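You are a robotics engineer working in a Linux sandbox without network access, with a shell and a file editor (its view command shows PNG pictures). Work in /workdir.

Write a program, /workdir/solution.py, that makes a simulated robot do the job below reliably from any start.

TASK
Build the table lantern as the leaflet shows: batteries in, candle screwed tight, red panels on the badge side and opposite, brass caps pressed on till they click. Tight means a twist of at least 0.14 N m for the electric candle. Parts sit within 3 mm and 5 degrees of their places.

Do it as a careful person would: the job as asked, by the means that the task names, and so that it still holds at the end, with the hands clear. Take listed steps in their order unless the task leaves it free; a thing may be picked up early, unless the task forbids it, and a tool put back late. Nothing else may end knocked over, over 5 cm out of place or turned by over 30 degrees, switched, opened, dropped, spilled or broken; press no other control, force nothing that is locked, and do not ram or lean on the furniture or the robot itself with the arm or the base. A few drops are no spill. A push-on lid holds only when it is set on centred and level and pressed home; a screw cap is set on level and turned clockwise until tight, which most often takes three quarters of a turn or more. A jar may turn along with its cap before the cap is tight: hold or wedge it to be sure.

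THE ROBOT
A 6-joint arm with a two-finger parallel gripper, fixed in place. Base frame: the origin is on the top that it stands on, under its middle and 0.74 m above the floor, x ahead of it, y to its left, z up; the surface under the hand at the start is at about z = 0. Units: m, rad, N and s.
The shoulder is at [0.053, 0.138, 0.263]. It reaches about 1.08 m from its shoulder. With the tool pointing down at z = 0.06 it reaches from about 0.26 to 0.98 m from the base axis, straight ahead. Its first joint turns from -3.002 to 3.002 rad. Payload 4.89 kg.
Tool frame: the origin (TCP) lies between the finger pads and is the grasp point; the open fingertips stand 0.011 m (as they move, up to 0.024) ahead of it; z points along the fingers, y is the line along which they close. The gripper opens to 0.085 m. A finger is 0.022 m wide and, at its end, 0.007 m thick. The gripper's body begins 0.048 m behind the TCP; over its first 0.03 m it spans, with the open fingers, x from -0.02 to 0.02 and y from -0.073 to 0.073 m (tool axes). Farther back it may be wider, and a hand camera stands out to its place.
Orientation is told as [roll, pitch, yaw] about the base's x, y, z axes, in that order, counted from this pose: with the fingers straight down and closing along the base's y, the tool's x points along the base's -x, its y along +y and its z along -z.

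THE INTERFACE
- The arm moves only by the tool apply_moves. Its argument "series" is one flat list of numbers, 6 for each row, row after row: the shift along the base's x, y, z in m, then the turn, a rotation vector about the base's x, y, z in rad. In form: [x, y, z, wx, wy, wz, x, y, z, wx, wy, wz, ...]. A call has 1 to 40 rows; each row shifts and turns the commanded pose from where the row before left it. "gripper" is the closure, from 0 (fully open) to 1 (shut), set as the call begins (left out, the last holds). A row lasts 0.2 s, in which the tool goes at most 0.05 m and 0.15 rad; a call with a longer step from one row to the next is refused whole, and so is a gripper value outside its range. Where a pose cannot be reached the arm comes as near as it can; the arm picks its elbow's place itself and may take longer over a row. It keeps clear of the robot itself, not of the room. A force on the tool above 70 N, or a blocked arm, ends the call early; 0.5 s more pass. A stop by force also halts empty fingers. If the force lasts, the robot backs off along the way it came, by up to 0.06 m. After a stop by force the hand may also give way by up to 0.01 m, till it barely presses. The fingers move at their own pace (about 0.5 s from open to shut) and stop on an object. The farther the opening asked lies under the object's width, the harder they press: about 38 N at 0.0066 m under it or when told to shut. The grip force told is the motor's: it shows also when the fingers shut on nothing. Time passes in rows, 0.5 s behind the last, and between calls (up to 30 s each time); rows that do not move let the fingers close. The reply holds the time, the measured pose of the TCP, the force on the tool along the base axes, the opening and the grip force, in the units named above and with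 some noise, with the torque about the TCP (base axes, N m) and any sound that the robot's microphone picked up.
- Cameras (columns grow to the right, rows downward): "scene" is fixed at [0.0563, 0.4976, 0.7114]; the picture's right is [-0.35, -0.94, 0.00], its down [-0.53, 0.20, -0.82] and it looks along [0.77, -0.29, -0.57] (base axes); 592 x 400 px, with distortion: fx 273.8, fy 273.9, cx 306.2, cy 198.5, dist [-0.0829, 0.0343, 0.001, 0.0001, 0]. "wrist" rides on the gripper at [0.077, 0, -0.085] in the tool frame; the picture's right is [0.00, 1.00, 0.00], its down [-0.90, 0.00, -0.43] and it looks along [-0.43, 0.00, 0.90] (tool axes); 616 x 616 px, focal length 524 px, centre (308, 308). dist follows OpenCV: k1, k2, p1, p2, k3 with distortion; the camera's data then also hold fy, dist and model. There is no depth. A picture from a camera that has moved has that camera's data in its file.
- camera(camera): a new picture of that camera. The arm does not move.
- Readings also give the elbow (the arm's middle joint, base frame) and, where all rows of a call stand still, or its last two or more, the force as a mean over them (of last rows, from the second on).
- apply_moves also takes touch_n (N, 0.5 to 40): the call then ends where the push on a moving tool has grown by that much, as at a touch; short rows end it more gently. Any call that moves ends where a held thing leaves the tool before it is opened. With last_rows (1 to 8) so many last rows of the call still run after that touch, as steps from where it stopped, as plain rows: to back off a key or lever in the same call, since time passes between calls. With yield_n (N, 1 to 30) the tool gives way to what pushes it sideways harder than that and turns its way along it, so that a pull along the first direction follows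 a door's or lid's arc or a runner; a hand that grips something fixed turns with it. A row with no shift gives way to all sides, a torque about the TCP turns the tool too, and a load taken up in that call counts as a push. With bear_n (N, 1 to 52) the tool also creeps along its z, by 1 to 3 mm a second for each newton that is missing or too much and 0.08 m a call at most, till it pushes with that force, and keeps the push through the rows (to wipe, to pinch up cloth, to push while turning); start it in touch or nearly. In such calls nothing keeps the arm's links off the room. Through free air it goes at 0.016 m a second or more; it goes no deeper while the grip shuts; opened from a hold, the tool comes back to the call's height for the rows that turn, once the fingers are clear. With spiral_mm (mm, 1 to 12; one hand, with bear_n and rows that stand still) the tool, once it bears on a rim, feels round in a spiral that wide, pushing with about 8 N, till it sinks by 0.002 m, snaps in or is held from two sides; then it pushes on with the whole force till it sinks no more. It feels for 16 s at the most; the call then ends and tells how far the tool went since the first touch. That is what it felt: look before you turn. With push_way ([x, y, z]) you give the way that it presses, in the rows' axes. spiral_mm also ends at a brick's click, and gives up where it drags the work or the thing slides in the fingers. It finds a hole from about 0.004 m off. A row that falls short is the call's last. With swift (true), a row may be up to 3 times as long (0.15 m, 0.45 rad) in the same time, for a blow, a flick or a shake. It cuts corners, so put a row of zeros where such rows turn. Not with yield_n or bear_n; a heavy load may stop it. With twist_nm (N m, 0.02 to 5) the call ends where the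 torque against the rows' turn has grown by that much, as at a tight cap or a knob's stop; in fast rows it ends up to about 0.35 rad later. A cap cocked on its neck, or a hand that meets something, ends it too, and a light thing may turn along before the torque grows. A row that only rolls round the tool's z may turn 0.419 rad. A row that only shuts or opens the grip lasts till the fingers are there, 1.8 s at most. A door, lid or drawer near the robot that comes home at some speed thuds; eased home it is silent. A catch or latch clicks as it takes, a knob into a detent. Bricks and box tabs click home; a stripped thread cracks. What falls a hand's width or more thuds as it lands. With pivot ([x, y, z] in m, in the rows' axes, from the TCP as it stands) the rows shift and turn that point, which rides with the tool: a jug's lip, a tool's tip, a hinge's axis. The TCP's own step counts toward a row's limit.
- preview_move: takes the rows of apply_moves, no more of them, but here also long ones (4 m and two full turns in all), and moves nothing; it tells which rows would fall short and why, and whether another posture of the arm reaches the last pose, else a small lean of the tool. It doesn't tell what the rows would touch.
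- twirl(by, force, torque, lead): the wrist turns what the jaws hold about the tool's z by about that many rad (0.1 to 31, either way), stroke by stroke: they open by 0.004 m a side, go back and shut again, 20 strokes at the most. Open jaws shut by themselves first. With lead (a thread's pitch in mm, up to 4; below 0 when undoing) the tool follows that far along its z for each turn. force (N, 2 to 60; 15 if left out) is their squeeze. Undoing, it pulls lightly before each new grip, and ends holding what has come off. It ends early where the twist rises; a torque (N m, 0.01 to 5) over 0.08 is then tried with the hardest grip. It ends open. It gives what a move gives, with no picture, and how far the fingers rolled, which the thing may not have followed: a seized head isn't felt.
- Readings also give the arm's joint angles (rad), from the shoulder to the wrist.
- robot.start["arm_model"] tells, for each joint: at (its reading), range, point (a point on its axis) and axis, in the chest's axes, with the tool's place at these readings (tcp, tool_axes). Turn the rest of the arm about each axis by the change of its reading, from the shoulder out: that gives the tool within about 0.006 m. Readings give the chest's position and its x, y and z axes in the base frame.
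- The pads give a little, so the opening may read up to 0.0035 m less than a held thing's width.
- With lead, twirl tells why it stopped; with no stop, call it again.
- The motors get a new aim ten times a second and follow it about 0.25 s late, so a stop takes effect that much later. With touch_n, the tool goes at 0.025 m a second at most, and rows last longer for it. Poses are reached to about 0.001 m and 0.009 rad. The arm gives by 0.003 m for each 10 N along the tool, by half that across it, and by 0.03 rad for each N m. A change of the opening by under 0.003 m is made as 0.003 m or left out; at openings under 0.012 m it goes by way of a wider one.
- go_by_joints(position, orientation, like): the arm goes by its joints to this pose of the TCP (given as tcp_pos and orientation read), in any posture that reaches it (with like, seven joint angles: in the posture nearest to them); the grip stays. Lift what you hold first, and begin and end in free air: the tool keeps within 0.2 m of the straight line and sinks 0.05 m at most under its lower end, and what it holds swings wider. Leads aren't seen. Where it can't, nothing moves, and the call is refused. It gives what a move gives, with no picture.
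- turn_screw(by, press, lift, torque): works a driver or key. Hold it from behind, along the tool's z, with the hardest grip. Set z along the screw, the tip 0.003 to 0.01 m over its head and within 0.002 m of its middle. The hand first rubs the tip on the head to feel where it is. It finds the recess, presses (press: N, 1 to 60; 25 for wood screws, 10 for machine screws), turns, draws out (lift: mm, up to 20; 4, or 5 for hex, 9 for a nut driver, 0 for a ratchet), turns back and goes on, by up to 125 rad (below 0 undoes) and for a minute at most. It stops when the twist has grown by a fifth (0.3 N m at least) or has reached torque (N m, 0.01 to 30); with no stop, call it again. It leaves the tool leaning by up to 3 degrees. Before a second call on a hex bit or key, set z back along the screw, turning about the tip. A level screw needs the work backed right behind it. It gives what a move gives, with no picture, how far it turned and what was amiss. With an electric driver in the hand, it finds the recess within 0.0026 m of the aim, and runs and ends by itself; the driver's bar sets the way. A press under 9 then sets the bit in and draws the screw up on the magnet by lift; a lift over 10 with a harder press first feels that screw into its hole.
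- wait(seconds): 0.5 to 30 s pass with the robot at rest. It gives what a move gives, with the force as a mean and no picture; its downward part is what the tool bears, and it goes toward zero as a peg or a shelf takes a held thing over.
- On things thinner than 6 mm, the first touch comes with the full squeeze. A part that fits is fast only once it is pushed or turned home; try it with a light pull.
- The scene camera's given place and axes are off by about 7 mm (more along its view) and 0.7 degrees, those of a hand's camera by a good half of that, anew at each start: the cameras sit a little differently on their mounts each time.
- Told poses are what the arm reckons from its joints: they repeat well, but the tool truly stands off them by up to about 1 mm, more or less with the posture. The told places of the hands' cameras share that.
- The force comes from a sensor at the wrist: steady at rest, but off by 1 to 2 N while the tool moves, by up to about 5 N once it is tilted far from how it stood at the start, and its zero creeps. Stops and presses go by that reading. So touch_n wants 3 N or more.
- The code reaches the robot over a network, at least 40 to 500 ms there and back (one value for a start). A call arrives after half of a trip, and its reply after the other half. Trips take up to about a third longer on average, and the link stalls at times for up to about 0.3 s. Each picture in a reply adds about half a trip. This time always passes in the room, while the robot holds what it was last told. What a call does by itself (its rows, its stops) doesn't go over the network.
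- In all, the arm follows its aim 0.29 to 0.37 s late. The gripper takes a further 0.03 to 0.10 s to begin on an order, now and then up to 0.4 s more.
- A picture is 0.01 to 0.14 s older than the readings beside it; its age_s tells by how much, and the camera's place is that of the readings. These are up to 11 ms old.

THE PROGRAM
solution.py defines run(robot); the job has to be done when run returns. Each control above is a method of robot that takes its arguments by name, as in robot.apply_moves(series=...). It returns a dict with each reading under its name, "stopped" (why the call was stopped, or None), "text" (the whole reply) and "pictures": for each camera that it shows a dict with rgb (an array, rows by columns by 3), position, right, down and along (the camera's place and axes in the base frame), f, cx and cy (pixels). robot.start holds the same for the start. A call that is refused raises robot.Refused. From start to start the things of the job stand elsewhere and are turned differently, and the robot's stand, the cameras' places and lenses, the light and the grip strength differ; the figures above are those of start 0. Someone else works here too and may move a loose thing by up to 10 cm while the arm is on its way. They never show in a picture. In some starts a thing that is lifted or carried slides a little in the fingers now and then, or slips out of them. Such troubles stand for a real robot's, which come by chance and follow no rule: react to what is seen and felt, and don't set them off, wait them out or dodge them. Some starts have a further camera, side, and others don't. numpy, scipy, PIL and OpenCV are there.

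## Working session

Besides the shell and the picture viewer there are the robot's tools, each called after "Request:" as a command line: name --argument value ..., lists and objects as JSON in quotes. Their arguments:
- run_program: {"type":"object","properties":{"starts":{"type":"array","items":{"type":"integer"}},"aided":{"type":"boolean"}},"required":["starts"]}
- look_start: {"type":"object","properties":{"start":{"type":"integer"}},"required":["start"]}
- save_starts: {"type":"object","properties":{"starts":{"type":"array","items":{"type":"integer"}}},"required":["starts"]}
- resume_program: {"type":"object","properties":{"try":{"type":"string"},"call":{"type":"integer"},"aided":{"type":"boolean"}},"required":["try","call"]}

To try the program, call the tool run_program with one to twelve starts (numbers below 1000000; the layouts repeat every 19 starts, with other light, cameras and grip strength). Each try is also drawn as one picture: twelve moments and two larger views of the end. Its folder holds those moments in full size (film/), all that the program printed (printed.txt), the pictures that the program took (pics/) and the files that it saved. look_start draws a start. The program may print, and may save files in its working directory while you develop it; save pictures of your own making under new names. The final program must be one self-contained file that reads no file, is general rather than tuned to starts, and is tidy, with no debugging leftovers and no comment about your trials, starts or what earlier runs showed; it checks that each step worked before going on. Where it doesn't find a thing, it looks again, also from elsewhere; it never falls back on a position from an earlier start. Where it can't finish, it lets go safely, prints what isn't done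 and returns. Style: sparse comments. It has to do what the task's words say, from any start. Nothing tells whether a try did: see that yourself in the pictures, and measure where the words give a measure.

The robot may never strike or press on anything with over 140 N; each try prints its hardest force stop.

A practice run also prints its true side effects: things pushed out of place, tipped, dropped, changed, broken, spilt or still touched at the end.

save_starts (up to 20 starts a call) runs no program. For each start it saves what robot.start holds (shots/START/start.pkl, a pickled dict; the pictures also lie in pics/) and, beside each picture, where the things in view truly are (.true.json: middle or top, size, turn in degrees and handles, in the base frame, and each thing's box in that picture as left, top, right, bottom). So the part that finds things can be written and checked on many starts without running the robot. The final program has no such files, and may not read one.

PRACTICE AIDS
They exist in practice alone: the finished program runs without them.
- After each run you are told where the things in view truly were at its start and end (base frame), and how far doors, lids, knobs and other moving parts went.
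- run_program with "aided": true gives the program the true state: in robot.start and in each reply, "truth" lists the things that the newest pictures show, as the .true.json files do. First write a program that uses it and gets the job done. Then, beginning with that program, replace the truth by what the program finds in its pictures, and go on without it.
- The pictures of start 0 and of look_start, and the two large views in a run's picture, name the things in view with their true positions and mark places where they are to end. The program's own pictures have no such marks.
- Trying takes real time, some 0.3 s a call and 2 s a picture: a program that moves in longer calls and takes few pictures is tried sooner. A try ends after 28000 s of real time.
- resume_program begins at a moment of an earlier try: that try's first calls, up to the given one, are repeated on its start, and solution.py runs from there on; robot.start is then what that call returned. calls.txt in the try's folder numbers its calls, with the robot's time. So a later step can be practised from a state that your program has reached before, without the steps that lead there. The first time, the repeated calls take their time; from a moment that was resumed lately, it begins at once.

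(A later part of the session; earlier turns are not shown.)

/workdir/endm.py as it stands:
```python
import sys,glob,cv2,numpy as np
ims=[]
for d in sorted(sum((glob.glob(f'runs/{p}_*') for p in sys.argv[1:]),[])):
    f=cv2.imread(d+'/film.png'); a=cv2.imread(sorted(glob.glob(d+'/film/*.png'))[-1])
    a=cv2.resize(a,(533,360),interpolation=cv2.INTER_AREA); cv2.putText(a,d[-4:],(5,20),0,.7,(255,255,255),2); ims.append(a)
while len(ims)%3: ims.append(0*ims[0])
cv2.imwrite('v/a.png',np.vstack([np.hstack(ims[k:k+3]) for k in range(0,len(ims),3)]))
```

View /workdir/v/a.png

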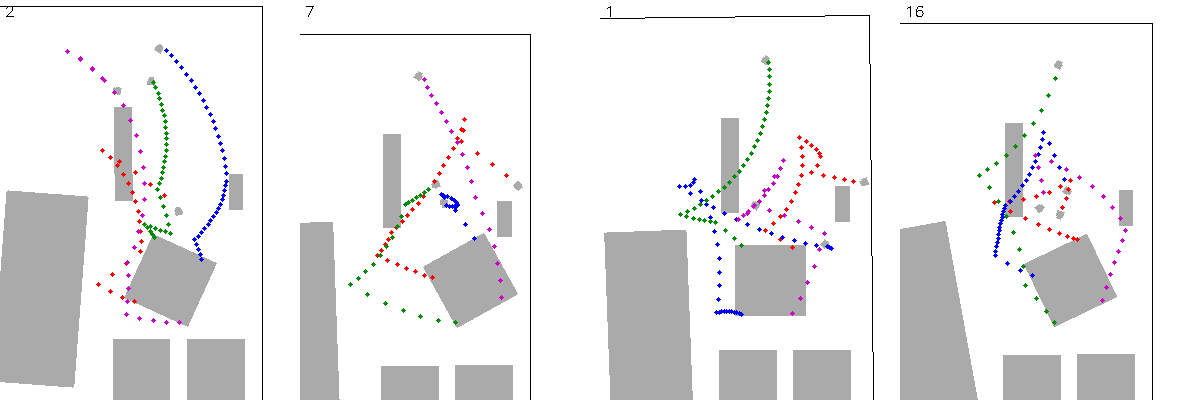

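Request:
run_program --starts '[1105,1087,1088,1091,1074,1077,1079,1080]'

```text
start 1105: the program ran to its end; ended at 1093 s after 442 calls; force stops 0; side effects: none; picture: runs/107_start1105/film.png
truly, at the start (base frame, m): lantern base middle [0.66, -0.329, 0.048], turned 171.0 degrees; lantern battery middle [0.545, -0.209, 0.045], turned 152.0 degrees; lantern battery middle [0.847, -0.224, 0.045], turned -47.0 degrees; grooved post middle [0.59, -0.148, 0.122], turned 90.0 degrees; grooved post middle [0.59, -0.092, 0.122], turned 180.0 degrees; grooved post middle [0.59, -0.038, 0.122], turned 90.0 degrees; grooved post middle [0.59, 0.017, 0.122], turned 0.0 degrees; red paper panel middle [0.63, -0.665, 0.08], turned 180.0 degrees; lattice strip middle [0.795, -0.663, 0.043], turned 180.0 degrees; blue paper panel middle [0.63, -0.61, 0.08], turned -180.0 degrees; lattice strip middle [0.795, -0.608, 0.043], turned 180.0 degrees; red paper panel middle [0.63, -0.555, 0.08], turned 180.0 degrees; lattice strip middle [0.795, -0.553, 0.043], turned 180.0 degrees; blue paper panel middle [0.63, -0.495, 0.08], turned -180.0 degrees; lattice strip middle [0.795, -0.498, 0.043], turned 180.0 degrees; lantern top frame middle [0.764, -0.026, 0.045], turned 97.0 degrees
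truly, at the end (base frame, m): lantern base middle [0.659, -0.329, 0.048], turned 171.0 degrees; grooved post middle [0.707, -0.395, 0.131], turned 81.0 degrees; grooved post middle [0.726, -0.281, 0.131], turned 171.0 degrees; grooved post middle [0.592, -0.377, 0.131], turned -9.0 degrees; grooved post middle [0.611, -0.262, 0.131], turned -100.0 degrees; red paper panel middle [0.65, -0.386, 0.111], turned -9.0 degrees; lattice strip middle [0.717, -0.338, 0.186], turned 81.0 degrees; blue paper panel middle [0.716, -0.338, 0.111], turned 80.0 degrees; lattice strip middle [0.65, -0.386, 0.186], turned -9.0 degrees; red paper panel middle [0.669, -0.271, 0.111], turned 171.0 degrees; lattice strip middle [0.668, -0.272, 0.186], turned 171.0 degrees; blue paper panel middle [0.601, -0.32, 0.111], turned -99.0 degrees; lattice strip middle [0.601, -0.319, 0.186], turned -99.0 degrees; lantern top frame middle [0.659, -0.329, 0.23], turned 171.0 degrees; electric candle middle [0.659, -0.329, 0.103], turned 17.0 degrees; corner cap middle [0.707, -0.395, 0.228], turned -98.0 degrees
the lantern is built

start 1087: the program ran to its end; ended at 1548 s after 544 calls; force stops 0; side effects: none; picture: runs/107_start1087/film.png
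truly, at the start (base frame, m): lantern base middle [0.826, -0.351, 0.048], turned -171.0 degrees; lantern battery middle [0.561, -0.338, 0.045], turned 63.0 degrees; lantern battery middle [0.786, -0.14, 0.045], turned 116.0 degrees; grooved post middle [0.59, -0.148, 0.122], turned 90.0 degrees; grooved post middle [0.59, -0.092, 0.122], turned 180.0 degrees; grooved post middle [0.59, -0.038, 0.122], turned 90.0 degrees; grooved post middle [0.59, 0.017, 0.122], turned 0.0 degrees; red paper panel middle [0.63, -0.665, 0.08], turned -180.0 degrees; lattice strip middle [0.795, -0.663, 0.043], turned -180.0 degrees; blue paper panel middle [0.63, -0.61, 0.08], turned -180.0 degrees; lattice strip middle [0.795, -0.608, 0.043], turned -180.0 degrees; red paper panel middle [0.63, -0.555, 0.08], turned -180.0 degrees; lattice strip middle [0.795, -0.553, 0.043], turned -180.0 degrees; blue paper panel middle [0.63, -0.495, 0.08], turned -180.0 degrees; lattice strip middle [0.795, -0.498, 0.043], turned -180.0 degrees; lantern top frame middle [0.782, 0.033, 0.045], turned 77.0 degrees
truly, at the end (base frame, m): lantern base middle [0.826, -0.351, 0.048], turned -171.0 degrees; grooved post middle [0.874, -0.284, 0.131], turned -171.0 degrees; grooved post middle [0.778, -0.418, 0.131], turned 9.0 degrees; grooved post middle [0.759, -0.303, 0.131], turned -81.0 degrees; grooved post middle [0.893, -0.399, 0.131], turned 99.0 degrees; red paper panel middle [0.835, -0.409, 0.111], turned -171.0 degrees; lattice strip middle [0.768, -0.361, 0.186], turned 99.0 degrees; blue paper panel middle [0.769, -0.36, 0.111], turned -80.0 degrees; lattice strip middle [0.883, -0.342, 0.186], turned 99.0 degrees; red paper panel middle [0.816, -0.294, 0.111], turned -171.0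 degrees; blue paper panel middle [0.883, -0.342, 0.111], turned -81.0 degrees; lattice strip middle [0.817, -0.294, 0.186], turned -171.0 degrees; lantern top frame middle [0.826, -0.351, 0.23], turned 9.0 degrees; electric candle middle [0.826, -0.351, 0.103], turned -128.0 degrees; corner cap middle [0.778, -0.418, 0.228], turned -172.0 degrees; corner cap middle [0.893, -0.399, 0.228], turned -171.0 degrees
setback: the candle has shifted
setback: stopped in row 11: the held thing left the tool; the commanded pose is now the measured one
setback: the post slipped out of the fingers
the lantern is built

start 1088: the program ran to its end; ended at 1300 s after 501 calls; force stops 0; side effects: none; picture: runs/107_start1088/film.png
truly, at the start (base frame, m): lantern base middle [0.613, -0.31, 0.048], turned -173.0 degrees; lantern battery middle [0.796, -0.224, 0.045], turned 29.0 degrees; lantern battery middle [0.878, -0.162, 0.045], turned 173.0 degrees; grooved post middle [0.59, -0.148, 0.122], turned 90.0 degrees; grooved post middle [0.59, -0.092, 0.122], turned 180.0 degrees; grooved post middle [0.59, -0.038, 0.122], turned 90.0 degrees; grooved post middle [0.59, 0.017, 0.122], turned 0.0 degrees; red paper panel middle [0.63, -0.665, 0.08], turned 180.0 degrees; lattice strip middle [0.795, -0.662, 0.043], turned 180.0 degrees; blue paper panel middle [0.63, -0.61, 0.08], turned -180.0 degrees; lattice strip middle [0.795, -0.607, 0.043], turned 180.0 degrees; red paper panel middle [0.63, -0.555, 0.08], turned 180.0 degrees; lattice strip middle [0.795, -0.552, 0.043], turned 180.0 degrees; blue paper panel middle [0.63, -0.495, 0.08], turned -180.0 degrees; lattice strip middle [0.795, -0.497, 0.043], turned 180.0 degrees; lantern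 top frame middle [0.79, 0.117, 0.045], turned -105.0 degrees
truly, at the end (base frame, m): lantern base middle [0.613, -0.309, 0.048], turned -173.0 degrees; lantern battery middle [0.605, -0.31, 0.08], turned -144.0 degrees; lantern battery middle [0.621, -0.308, 0.08], turned -3.0 degrees; grooved post middle [0.677, -0.36, 0.131], turned 97.0 degrees; grooved post middle [0.663, -0.244, 0.131], turned -173.0 degrees; grooved post middle [0.562, -0.375, 0.131], turned 8.0 degrees; grooved post middle [0.547, -0.259, 0.131], turned -83.0 degrees; red paper panel middle [0.62, -0.367, 0.111], turned 7.0 degrees; lattice strip middle [0.555, -0.317, 0.186], turned -83.0 degrees; blue paper panel middle [0.67, -0.302, 0.111], turned 97.0 degrees; lattice strip middle [0.67, -0.302, 0.186], turned 97.0 degrees; red paper panel middle [0.605, -0.252, 0.111], turned -172.0 degrees; lattice strip middle [0.62, -0.367, 0.186], turned 7.0 degrees; blue paper panel middle [0.555, -0.317, 0.111], turned -83.0 degrees; lattice strip middle [0.605, -0.252, 0.186], turned -173.0 degrees; lantern top frame middle [0.613, -0.309, 0.23], turned 8.0 degrees
setback: the battery has shifted
setback: the strip slipped out of the fingers
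setback: stopped in row 19: the held thing left the tool; the commanded pose is now the measured one
setback: the cap slipped out of the fingers
setback: the cap is not where it was
setback: the lantern does not show where it was
setback: stopped in row 6: the held thing left the tool; the commanded pose is now the measured one
setback: the cap slipped out of the fingers
setback: no cap can be reached
setback: no cap can be reached
setback: no cap can be reached
setback: no cap can be reached
setback: no cap can be reached
setback: no cap can be reached
setback: no cap can be reached
setback: no cap can be reached
setback: no cap can be reached
setback: no cap can be reached
setback: no cap can be reached
setback: no cap can be reached
setback: no cap can be reached
setback: no cap can be reached
setback: no cap can be reached
setback: no cap can be reached
not done: 1 x cap not fitted

start 1091: the program ran to its end; ended at 1193 s after 470 calls; force stops 0; side effects: none; picture: runs/107_start1091/film.png
truly, at the start (base frame, m): lantern base middle [0.683, -0.299, 0.048], turned 142.0 degrees; lantern battery middle [0.844, -0.232, 0.045], turned -56.0 degrees; lantern battery middle [0.881, -0.187, 0.045], turned 140.0 degrees; grooved post middle [0.59, -0.148, 0.122], turned 90.0 degrees; grooved post middle [0.59, -0.092, 0.122], turned 180.0 degrees; grooved post middle [0.59, -0.038, 0.122], turned 90.0 degrees; grooved post middle [0.59, 0.017, 0.122], turned 0.0 degrees; red paper panel middle [0.63, -0.665, 0.08], turned 180.0 degrees; lattice strip middle [0.795, -0.663, 0.043], turned 180.0 degrees; blue paper panel middle [0.63, -0.61, 0.08], turned -180.0 degrees; lattice strip middle [0.795, -0.608, 0.043], turned 180.0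 degrees; red paper panel middle [0.63, -0.555, 0.08], turned 180.0 degrees; lattice strip middle [0.795, -0.553, 0.043], turned 180.0 degrees; blue paper panel middle [0.63, -0.495, 0.08], turned -180.0 degrees; lattice strip middle [0.795, -0.498, 0.043], turned 180.0 degrees; lantern top frame middle [0.744, 0.11, 0.045], turned -12.0 degrees
truly, at the end (base frame, m): lantern base middle [0.682, -0.299, 0.048], turned 142.0 degrees; lantern battery middle [0.676, -0.294, 0.08], turned -93.0 degrees; lantern battery middle [0.69, -0.305, 0.081], turned -49.0 degrees; grooved post middle [0.693, -0.38, 0.131], turned 52.0 degrees; grooved post middle [0.764, -0.289, 0.131], turned 142.0 degrees; grooved post middle [0.672, -0.218, 0.131], turned -128.0 degrees; grooved post middle [0.601, -0.309, 0.131], turned -38.0 degrees; red paper panel middle [0.718, -0.254, 0.111], turned -38.0 degrees; lattice strip middle [0.637, -0.263, 0.186], turned -128.0 degrees; blue paper panel middle [0.728, -0.335, 0.111], turned 52.0 degrees; lattice strip middle [0.728, -0.335, 0.186], turned 52.0 degrees; red paper panel middle [0.647, -0.345, 0.111], turned -38.0 degrees; lattice strip middle [0.719, -0.253, 0.186], turned -38.0 degrees; blue paper panel middle [0.637, -0.264, 0.111], turned -128.0 degrees; lattice strip middle [0.647, -0.345, 0.186], turned -38.0 degrees; lantern top frame middle [0.682, -0.299, 0.23], turned -38.0 degrees
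the lantern is built

start 1074: the program ran to its end; ended at 1058 s after 442 calls; force stops 0; side effects: none; picture: runs/107_start1074/film.png
truly, at the start (base frame, m): lantern base middle [0.615, -0.355, 0.048], turned 99.0 degrees; lantern battery middle [0.544, -0.231, 0.045], turned -88.0 degrees; lantern battery middle [0.789, -0.389, 0.045], turned 154.0 degrees; grooved post middle [0.54, -0.148, 0.122], turned 90.0 degrees; grooved post middle [0.54, -0.092, 0.122], turned 180.0 degrees; grooved post middle [0.54, -0.038, 0.122], turned 90.0 degrees; grooved post middle [0.54, 0.017, 0.122], turned 0.0 degrees; red paper panel middle [0.58, -0.665, 0.08], turned 180.0 degrees; lattice strip middle [0.745, -0.662, 0.043], turned 180.0 degrees; blue paper panel middle [0.58, -0.61, 0.08], turned -180.0 degrees; lattice strip middle [0.745, -0.607, 0.043], turned 180.0 degrees; red paper panel middle [0.58, -0.555, 0.08], turned 180.0 degrees; lattice strip middle [0.745, -0.552, 0.043], turned 180.0 degrees; blue paper panel middle [0.58, -0.495, 0.08], turned -180.0 degrees; lattice strip middle [0.745, -0.497, 0.043], turned 180.0 degrees; lantern top frame middle [0.691, 0.142, 0.045], turned -116.0 degrees
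truly, at the end (base frame, m): lantern base middle [0.615, -0.355, 0.048], turned 99.0 degrees; lantern battery middle [0.614, -0.347, 0.08], turned 12.0 degrees; lantern battery middle [0.616, -0.364, 0.08], turned -106.0 degrees; grooved post middle [0.682, -0.403, 0.131], turned 99.0 degrees; grooved post middle [0.663, -0.289, 0.131], turned -171.0 degrees; grooved post middle [0.567, -0.422, 0.131], turned 9.0 degrees; grooved post middle [0.548, -0.307, 0.131], turned -81.0 degrees; red paper panel middle [0.672, -0.346, 0.111], turned 99.0 degrees; lattice strip middle [0.672, -0.346, 0.186], turned 99.0 degrees; blue paper panel middle [0.624, -0.413, 0.111], turned 9.0 degrees; lattice strip middle [0.625, -0.413, 0.186], turned 9.0 degrees; red paper panel middle [0.557, -0.365, 0.111], turned -81.0 degrees; lattice strip middle [0.606, -0.298, 0.186], turned -171.0 degrees; blue paper panel middle [0.606, -0.298, 0.111], turned -171.0 degrees; lattice strip middle [0.558, -0.364, 0.186], turned -81.0 degrees; lantern top frame middle [0.614, -0.355, 0.23], turned 99.0 degrees
the lantern is built

start 1077: the program ran to its end; ended at 1004 s after 406 calls; force stops 0; side effects: none; picture: runs/107_start1077/film.png
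truly, at the start (base frame, m): lantern base middle [0.606, -0.343, 0.048], turned -36.0 degrees; lantern battery middle [0.75, -0.351, 0.045], turned -146.0 degrees; lantern battery middle [0.746, -0.162, 0.045], turned 178.0 degrees; grooved post middle [0.54, -0.148, 0.122], turned 90.0 degrees; grooved post middle [0.54, -0.092, 0.122], turned 180.0 degrees; grooved post middle [0.54, -0.038, 0.122], turned 90.0 degrees; grooved post middle [0.54, 0.017, 0.122], turned 0.0 degrees; red paper panel middle [0.58, -0.665, 0.08], turned 180.0 degrees; lattice strip middle [0.745, -0.663, 0.043], turned 180.0 degrees; blue paper panel middle [0.58, -0.61, 0.08], turned -180.0 degrees; lattice strip middle [0.745, -0.608, 0.043], turned 180.0 degrees; red paper panel middle [0.58, -0.555, 0.08], turned 180.0 degrees; lattice strip middle [0.745, -0.553, 0.043], turned 180.0 degrees; blue paper panel middle [0.58, -0.495, 0.08], turned -180.0 degrees; lattice strip middle [0.745, -0.498, 0.043], turned 180.0 degrees; lantern top frame middle [0.694, 0.042, 0.045], turned 92.0 degrees
truly, at the end (base frame, m): lantern base middle [0.606, -0.343, 0.048], turned -36.0 degrees; lantern battery middle [0.613, -0.348, 0.081], turned 178.0 degrees; lantern battery middle [0.599, -0.338, 0.08], turned 142.0 degrees; grooved post middle [0.618, -0.424, 0.131], turned 54.0 degrees; grooved post middle [0.687, -0.33, 0.131], turned 144.0 degrees; grooved post middle [0.594, -0.261, 0.131], turned -127.0 degrees; grooved post middle [0.525, -0.355, 0.131], turned -36.0 degrees; red paper panel middle [0.64, -0.296, 0.111], turned -36.0 degrees; lattice strip middle [0.653, -0.377, 0.186], turned 53.0 degrees; blue paper panel middle [0.653, -0.377, 0.111], turned 54.0 degrees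; lattice strip middle [0.64, -0.296, 0.186], turned -36.0 degrees; red paper panel middle [0.572, -0.39, 0.111], turned -36.0 degrees; lattice strip middle [0.571, -0.39, 0.186], turned -36.0 degrees; blue paper panel middle [0.559, -0.308, 0.111], turned -126.0 degrees; lattice strip middle [0.559, -0.308, 0.186], turned -126.0 degrees; lantern top frame middle [0.606, -0.342, 0.23], turned -36.0 degrees
the lantern is built

start 1079: the program ran to its end; ended at 1250 s after 540 calls; force stops 0; side effects: an post1 on the floor; picture: runs/107_start1079/film.png
truly, at the start (base frame, m): lantern base middle [0.67, -0.324, 0.048], turned 72.0 degrees; lantern battery middle [0.546, -0.188, 0.045], turned 18.0 degrees; lantern battery middle [0.87, -0.393, 0.045], turned 156.0 degrees; grooved post middle [0.59, -0.148, 0.122], turned 90.0 degrees; grooved post middle [0.59, -0.092, 0.122], turned 180.0 degrees; grooved post middle [0.59, -0.038, 0.122], turned 90.0 degrees; grooved post middle [0.59, 0.017, 0.122], turned 0.0 degrees; red paper panel middle [0.63, -0.665, 0.08], turned 180.0 degrees; lattice strip middle [0.795, -0.663, 0.043], turned 180.0 degrees; blue paper panel middle [0.63, -0.61, 0.08], turned -180.0 degrees; lattice strip middle [0.795, -0.608, 0.043], turned 180.0 degrees; red paper panel middle [0.63, -0.555, 0.08], turned 180.0 degrees; lattice strip middle [0.795, -0.553, 0.043], turned 180.0 degrees; blue paper panel middle [0.63, -0.495, 0.08], turned -180.0 degrees; lattice strip middle [0.795, -0.498, 0.043], turned 180.0 degrees; lantern top frame middle [0.758, 0.012, 0.045], turned -136.0 degrees
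truly, at the end (base frame, m): lantern base middle [0.67, -0.324, 0.048], turned 71.0 degrees; grooved post middle [0.706, -0.397, 0.131], turned 71.0 degrees; grooved post middle [0.578, 0.551, -0.711], turned -99.0 degrees; grooved post middle [0.59, -0.038, 0.122], turned 90.0 degrees; grooved post middle [0.59, 0.017, 0.122], turned 0.0 degrees; red paper panel middle [0.63, -0.665, 0.08], turned 180.0 degrees; lattice strip middle [0.795, -0.663, 0.043], turned 180.0 degrees; blue paper panel middle [0.63, -0.61, 0.08], turned -180.0 degrees; lattice strip middle [0.795, -0.608, 0.043], turned 180.0 degrees; red paper panel middle [0.63, -0.555, 0.08], turned 180.0 degrees; lattice strip middle [0.795, -0.553, 0.043], turned 180.0 degrees; blue paper panel middle [0.63, -0.495, 0.08], turned -180.0 degrees; lattice strip middle [0.795, -0.498, 0.043], turned 180.0 degrees; lantern top frame middle [0.759, 0.012, 0.045], turned -135.0 degrees; electric candle middle [0.67, -0.324, 0.103], turned -102.0 degrees; corner cap middle [0.818, -0.228, 0.029], turned 57.0 degrees
setback: stopped in row 10: the held thing left the tool; the commanded pose is now the measured one
setback: the post slipped out of the fingers
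setback: stopped in row 21: the held thing left the tool; the commanded pose is now the measured one
setback: the post slipped out of the fingers
setback: a post is not to be found
setback: a post is not to be found
setback: a post is not to be found
setback: a post is not to be found
setback: a post is not to be found
setback: a post is not to be found
setback: a post is not to be found
setback: a post is not to be found
setback: a post is not to be found
setback: a post is not to be found
setback: a post is not to be found
setback: a post is not to be found
setback: a post is not to be found
setback: a post is not to be found
not done: 3 x post not fitted, 4 x panel not fitted, 4 x strip not fitted, 1 x frame not fitted, 4 x cap not fitted

start 1080: the program ran to its end; ended at 1073 s after 445 calls; force stops 0; side effects: none; picture: runs/107_start1080/film.png
truly, at the start (base frame, m): lantern base middle [0.716, -0.311, 0.048], turned 26.0 degrees; lantern battery middle [0.654, 0.116, 0.045], turned -105.0 degrees; lantern battery middle [0.795, -0.061, 0.045], turned -115.0 degrees; grooved post middle [0.59, -0.148, 0.122], turned 90.0 degrees; grooved post middle [0.59, -0.092, 0.122], turned 180.0 degrees; grooved post middle [0.59, -0.038, 0.122], turned 90.0 degrees; grooved post middle [0.59, 0.017, 0.122], turned 0.0 degrees; red paper panel middle [0.63, -0.665, 0.08], turned 180.0 degrees; lattice strip middle [0.795, -0.663, 0.043], turned 180.0 degrees; blue paper panel middle [0.63, -0.61, 0.08], turned -180.0 degrees; lattice strip middle [0.795, -0.608, 0.043], turned 180.0 degrees; red paper panel middle [0.63, -0.555, 0.08], turned 180.0 degrees; lattice strip middle [0.795, -0.553, 0.043], turned 180.0 degrees; blue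 paper panel middle [0.63, -0.495, 0.08], turned -180.0 degrees; lattice strip middle [0.795, -0.498, 0.043], turned 180.0 degrees; lantern top frame middle [0.797, 0.093, 0.045], turned -118.0 degrees
truly, at the end (base frame, m): lantern base middle [0.716, -0.311, 0.048], turned 26.0 degrees; grooved post middle [0.794, -0.338, 0.131], turned 116.0 degrees; grooved post middle [0.743, -0.233, 0.131], turned -154.0 degrees; grooved post middle [0.689, -0.388, 0.131], turned 26.0 degrees; grooved post middle [0.639, -0.283, 0.131], turned -64.0 degrees; red paper panel middle [0.742, -0.363, 0.111], turned 26.0 degrees; blue paper panel middle [0.769, -0.286, 0.111], turned 115.0 degrees; lattice strip middle [0.769, -0.286, 0.186], turned 116.0 degrees; red paper panel middle [0.692, -0.258, 0.111], turned -154.0 degrees; lattice strip middle [0.664, -0.336, 0.186], turned -64.0 degrees; blue paper panel middle [0.664, -0.336, 0.111], turned -64.0 degrees; lantern top frame middle [0.716, -0.31, 0.23], turned -154.0 degrees; electric candle middle [0.716, -0.311, 0.103], turned -102.0 degrees; corner cap middle [0.689, -0.388, 0.228], turned -93.0 degrees; corner cap middle [0.639, -0.283, 0.228], turned -109.0 degrees; corner cap middle [0.794, -0.338, 0.228], turned -109.0 degrees
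the lantern is built
```

```bash
cd /workdir && sed -i "s|^    f=cv2.imread(d+'/film.png'); |    if not glob.glob(d+'/film/*.png'): continue\n    |" endm.py && python3 endm.py 107 && cp v/a.png v/b.png && python3 endm.py 105 106; ls runs/106_start1086
```

```text
pics
printed.txt
solution.py
```

View /workdir/v/a.png

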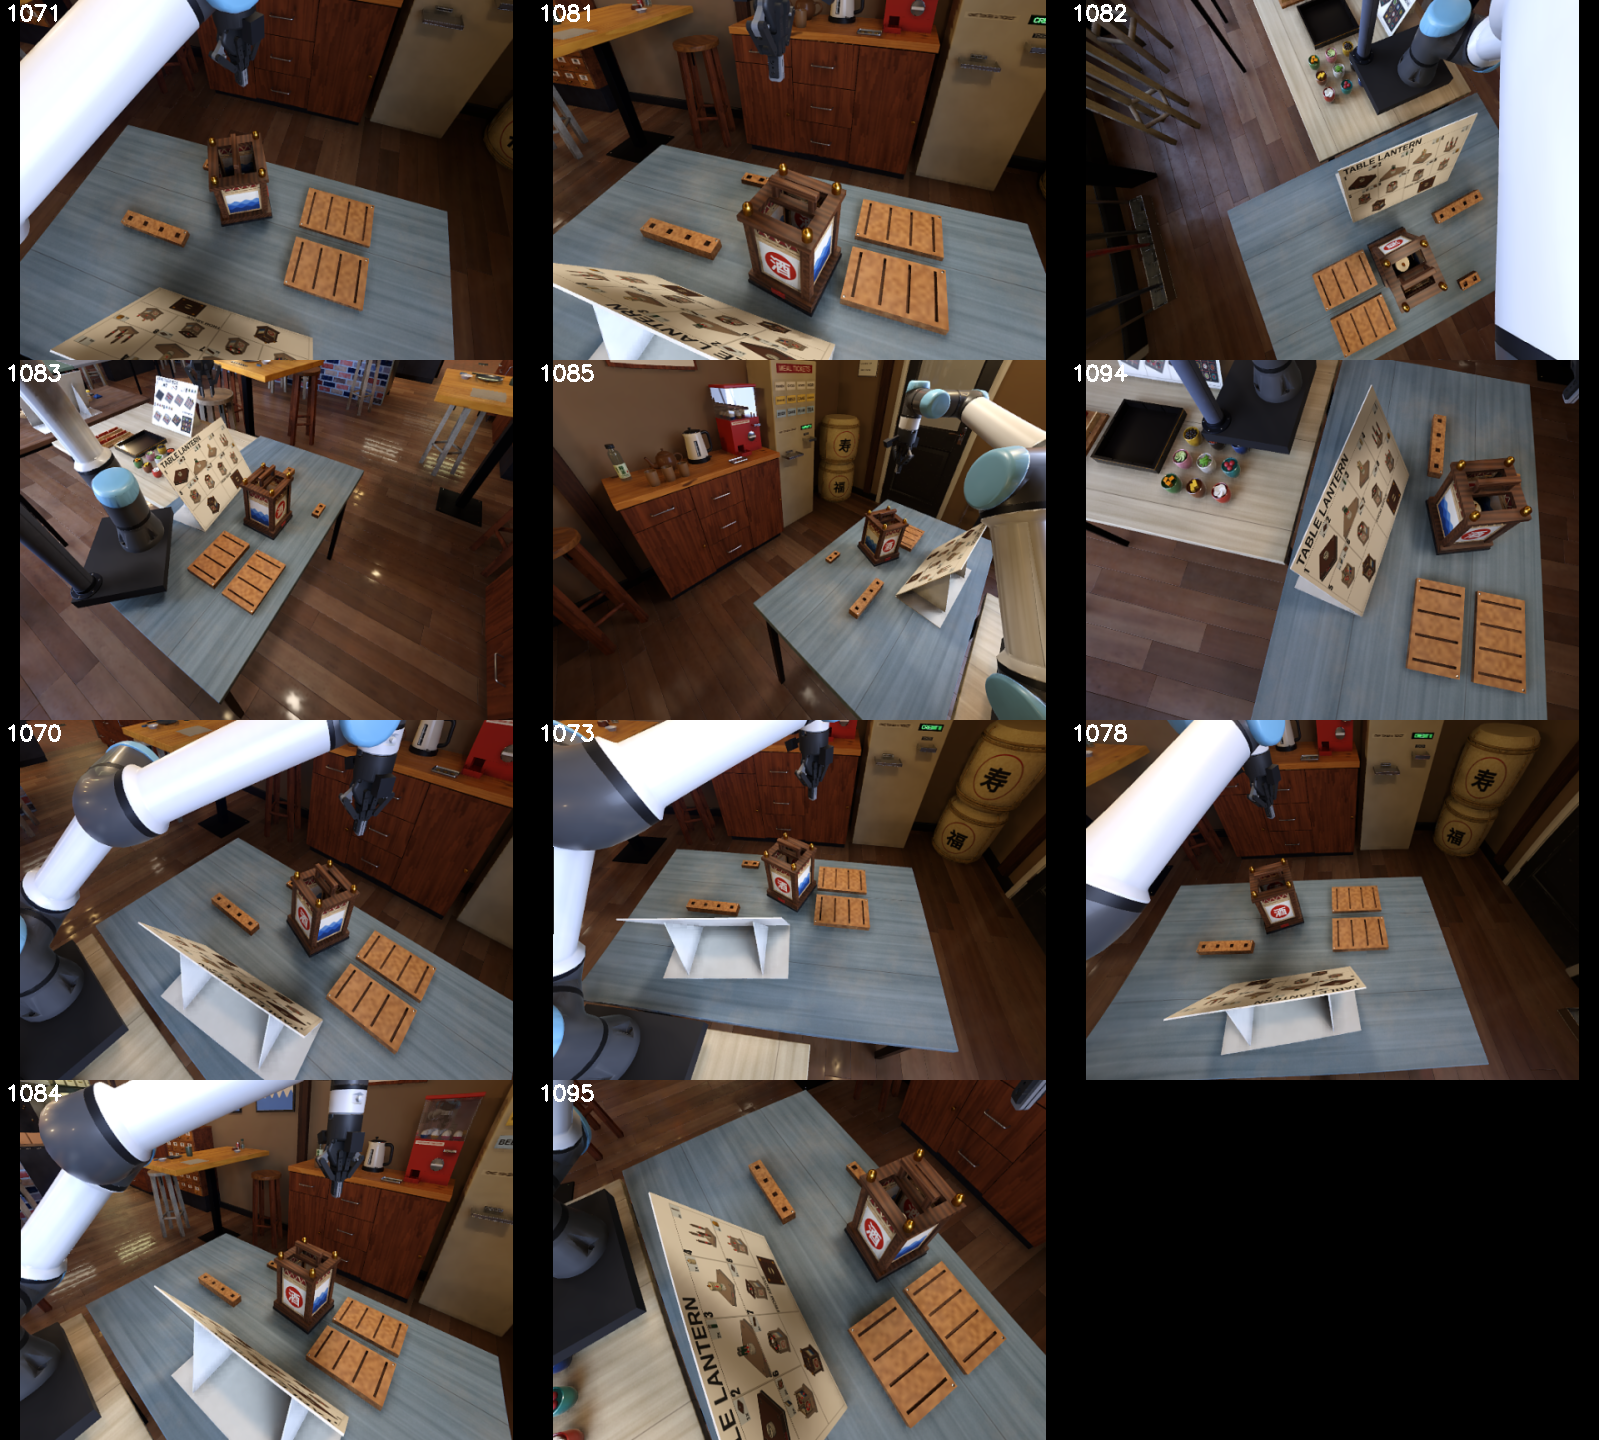

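```bash
cd /workdir && cmp solution.py fin_105.py && echo same && ls -d */107_* 107_* runs/* 2>/dev/null | tail -20; cat mp.py | head -30
```

```text
same
runs/106_start1078
runs/106_start1084
runs/106_start1086
runs/106_start1095
runs/107_start1074
runs/107_start1074
runs/107_start1077
runs/107_start1077
runs/107_start1079
runs/107_start1079
runs/107_start1080
runs/107_start1080
runs/107_start1087
runs/107_start1087
runs/107_start1088
runs/107_start1088
runs/107_start1091
runs/107_start1091
runs/107_start1105
runs/107_start1105
import sys,glob,cv2,numpy as np
ims=[]
for a in sys.argv[1:]:
    r,ns=a.split(':'); d=glob.glob(f'runs/{r}*')[0]
    for n in ns.split(','):
        f=sorted(glob.glob(d+'/pics/*wrist.png'))[int(n)] if n[0]=='-' else f'{d}/pics/{int(n):03d}_wrist.png'
        im=cv2.resize(cv2.imread(f),(380,380),interpolation=cv2.INTER_AREA); cv2.putText(im,r[-4:]+' '+f[-13:-10],(4,16),0,.5,(0,255,255),1); ims.append(im)
c=min(len(ims),4 if len(ims) in(4,7,8) else 3)
while len(ims)%c: ims.append(0*ims[0])
cv2.imwrite('v/a.png',np.vstack([np.hstack(ims[i:i+c]) for i in range(0,len(ims),c)]))
```

View /workdir/v/b.png

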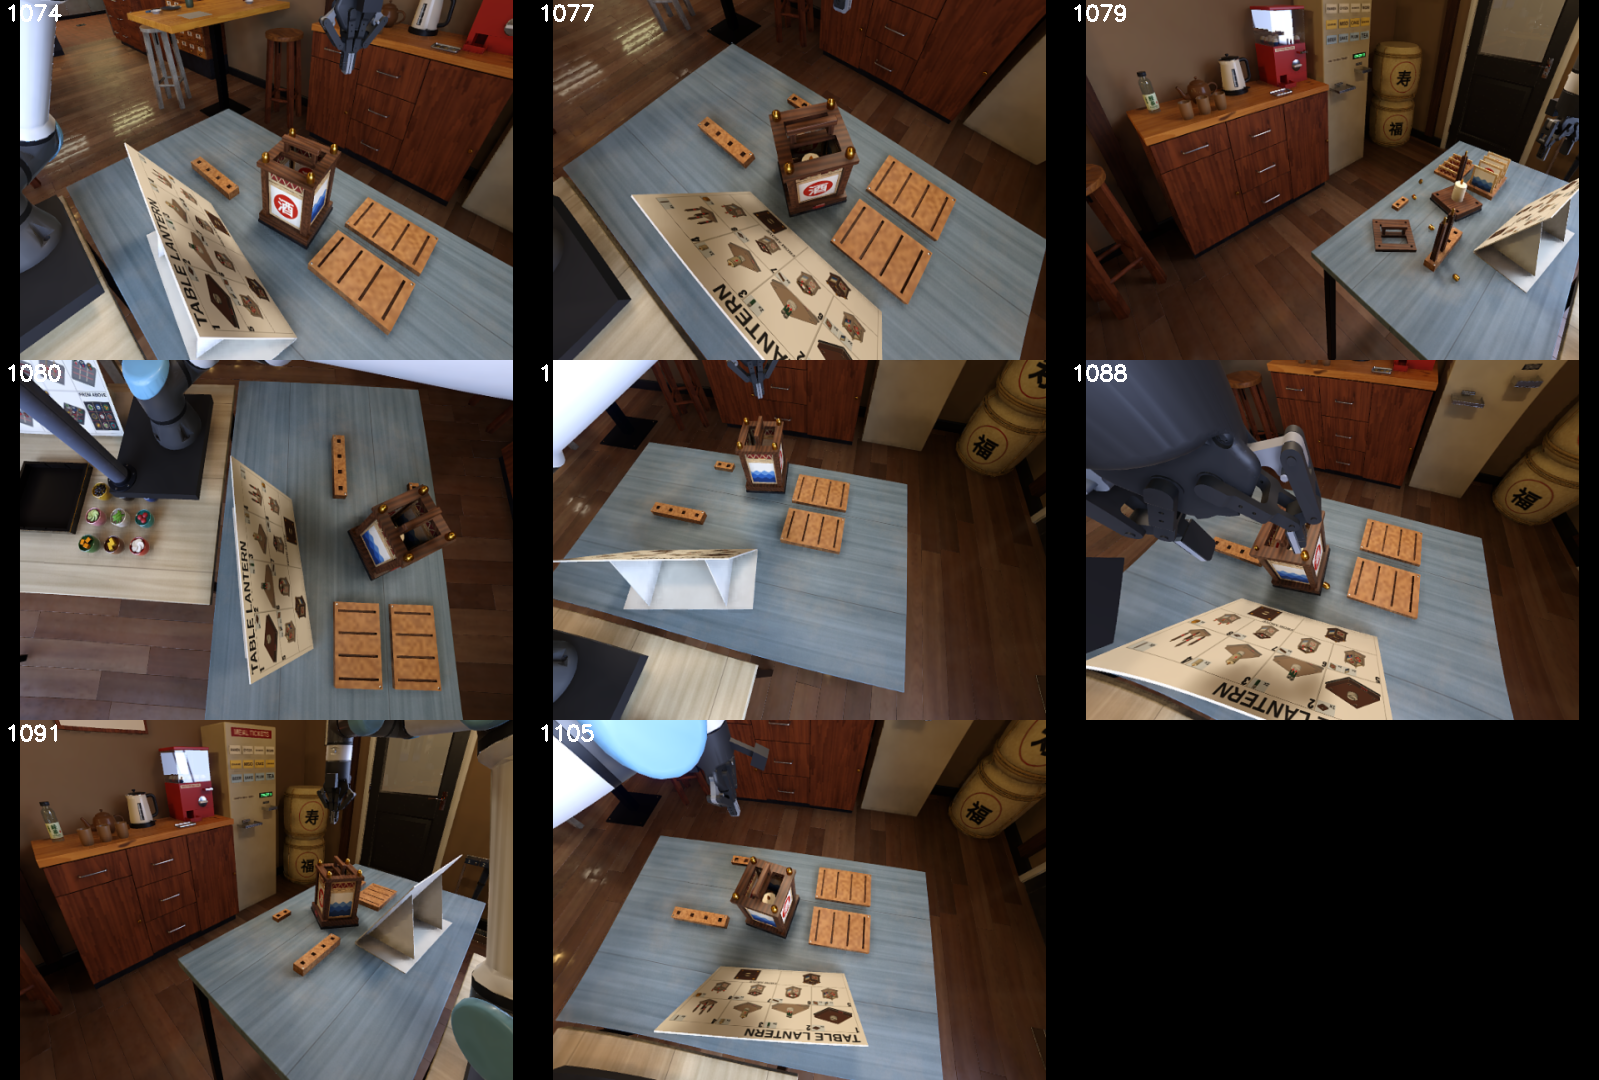

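```bash
cd /workdir && cat runs/107_start1088/printed.txt | tail -15; echo ----; cat runs/107_start1079/printed.txt | tail -15; echo; tail -40 runs/107_start1079/calls.txt | cut -c1-220; python3 mp.py 107_start1088:-6,-5,-4,-3,-2,-1
```

```text
setback: no cap can be reached
setback: no cap can be reached
setback: no cap can be reached
setback: no cap can be reached
setback: no cap can be reached
setback: no cap can be reached
setback: no cap can be reached
setback: no cap can be reached
setback: no cap can be reached
setback: no cap can be reached
setback: no cap can be reached
setback: no cap can be reached
setback: no cap can be reached
setback: no cap can be reached
not done: 1 x cap not fitted
----
setback: a post is not to be found
setback: a post is not to be found
setback: a post is not to be found
setback: a post is not to be found
setback: a post is not to be found
setback: a post is not to be found
setback: a post is not to be found
setback: a post is not to be found
setback: a post is not to be found
setback: a post is not to be found
setback: a post is not to be found
setback: a post is not to be found
setback: a post is not to be found
setback: a post is not to be found
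not done: 3 x post not fitted, 4 x panel not fitted, 4 x strip not fitted, 1 x frame not fitted, 4 x cap not fitted

501 1170.2 s apply_moves
502 1170.6 s camera
503 1172.9 s apply_moves
504 1173.2 s camera
505 1175.6 s apply_moves
506 1175.9 s camera
507 1178.4 s apply_moves
508 1178.8 s camera
509 1181.1 s apply_moves
510 1181.4 s camera
511 1183.8 s apply_moves
512 1184.1 s camera
513 1186.5 s apply_moves
514 1186.8 s camera
515 1189.4 s apply_moves
516 1189.7 s camera
517 1203.9 s apply_moves
518 1205.8 s apply_moves
519 1207.2 s apply_moves
520 1209.2 s apply_moves
521 1209.5 s camera
522 1212.1 s apply_moves
523 1212.4 s camera
524 1214.8 s apply_moves
525 1215.1 s camera
526 1217.4 s apply_moves
527 1217.8 s camera
528 1220.1 s apply_moves
529 1220.5 s camera
530 1222.8 s apply_moves
531 1223.1 s camera
532 1225.6 s apply_moves
533 1226.0 s camera
534 1228.3 s apply_moves
535 1228.7 s camera
536 1231.0 s apply_moves
537 1231.3 s camera
538 1233.9 s apply_moves
539 1234.2 s camera
540 1250.1 s apply_moves
```

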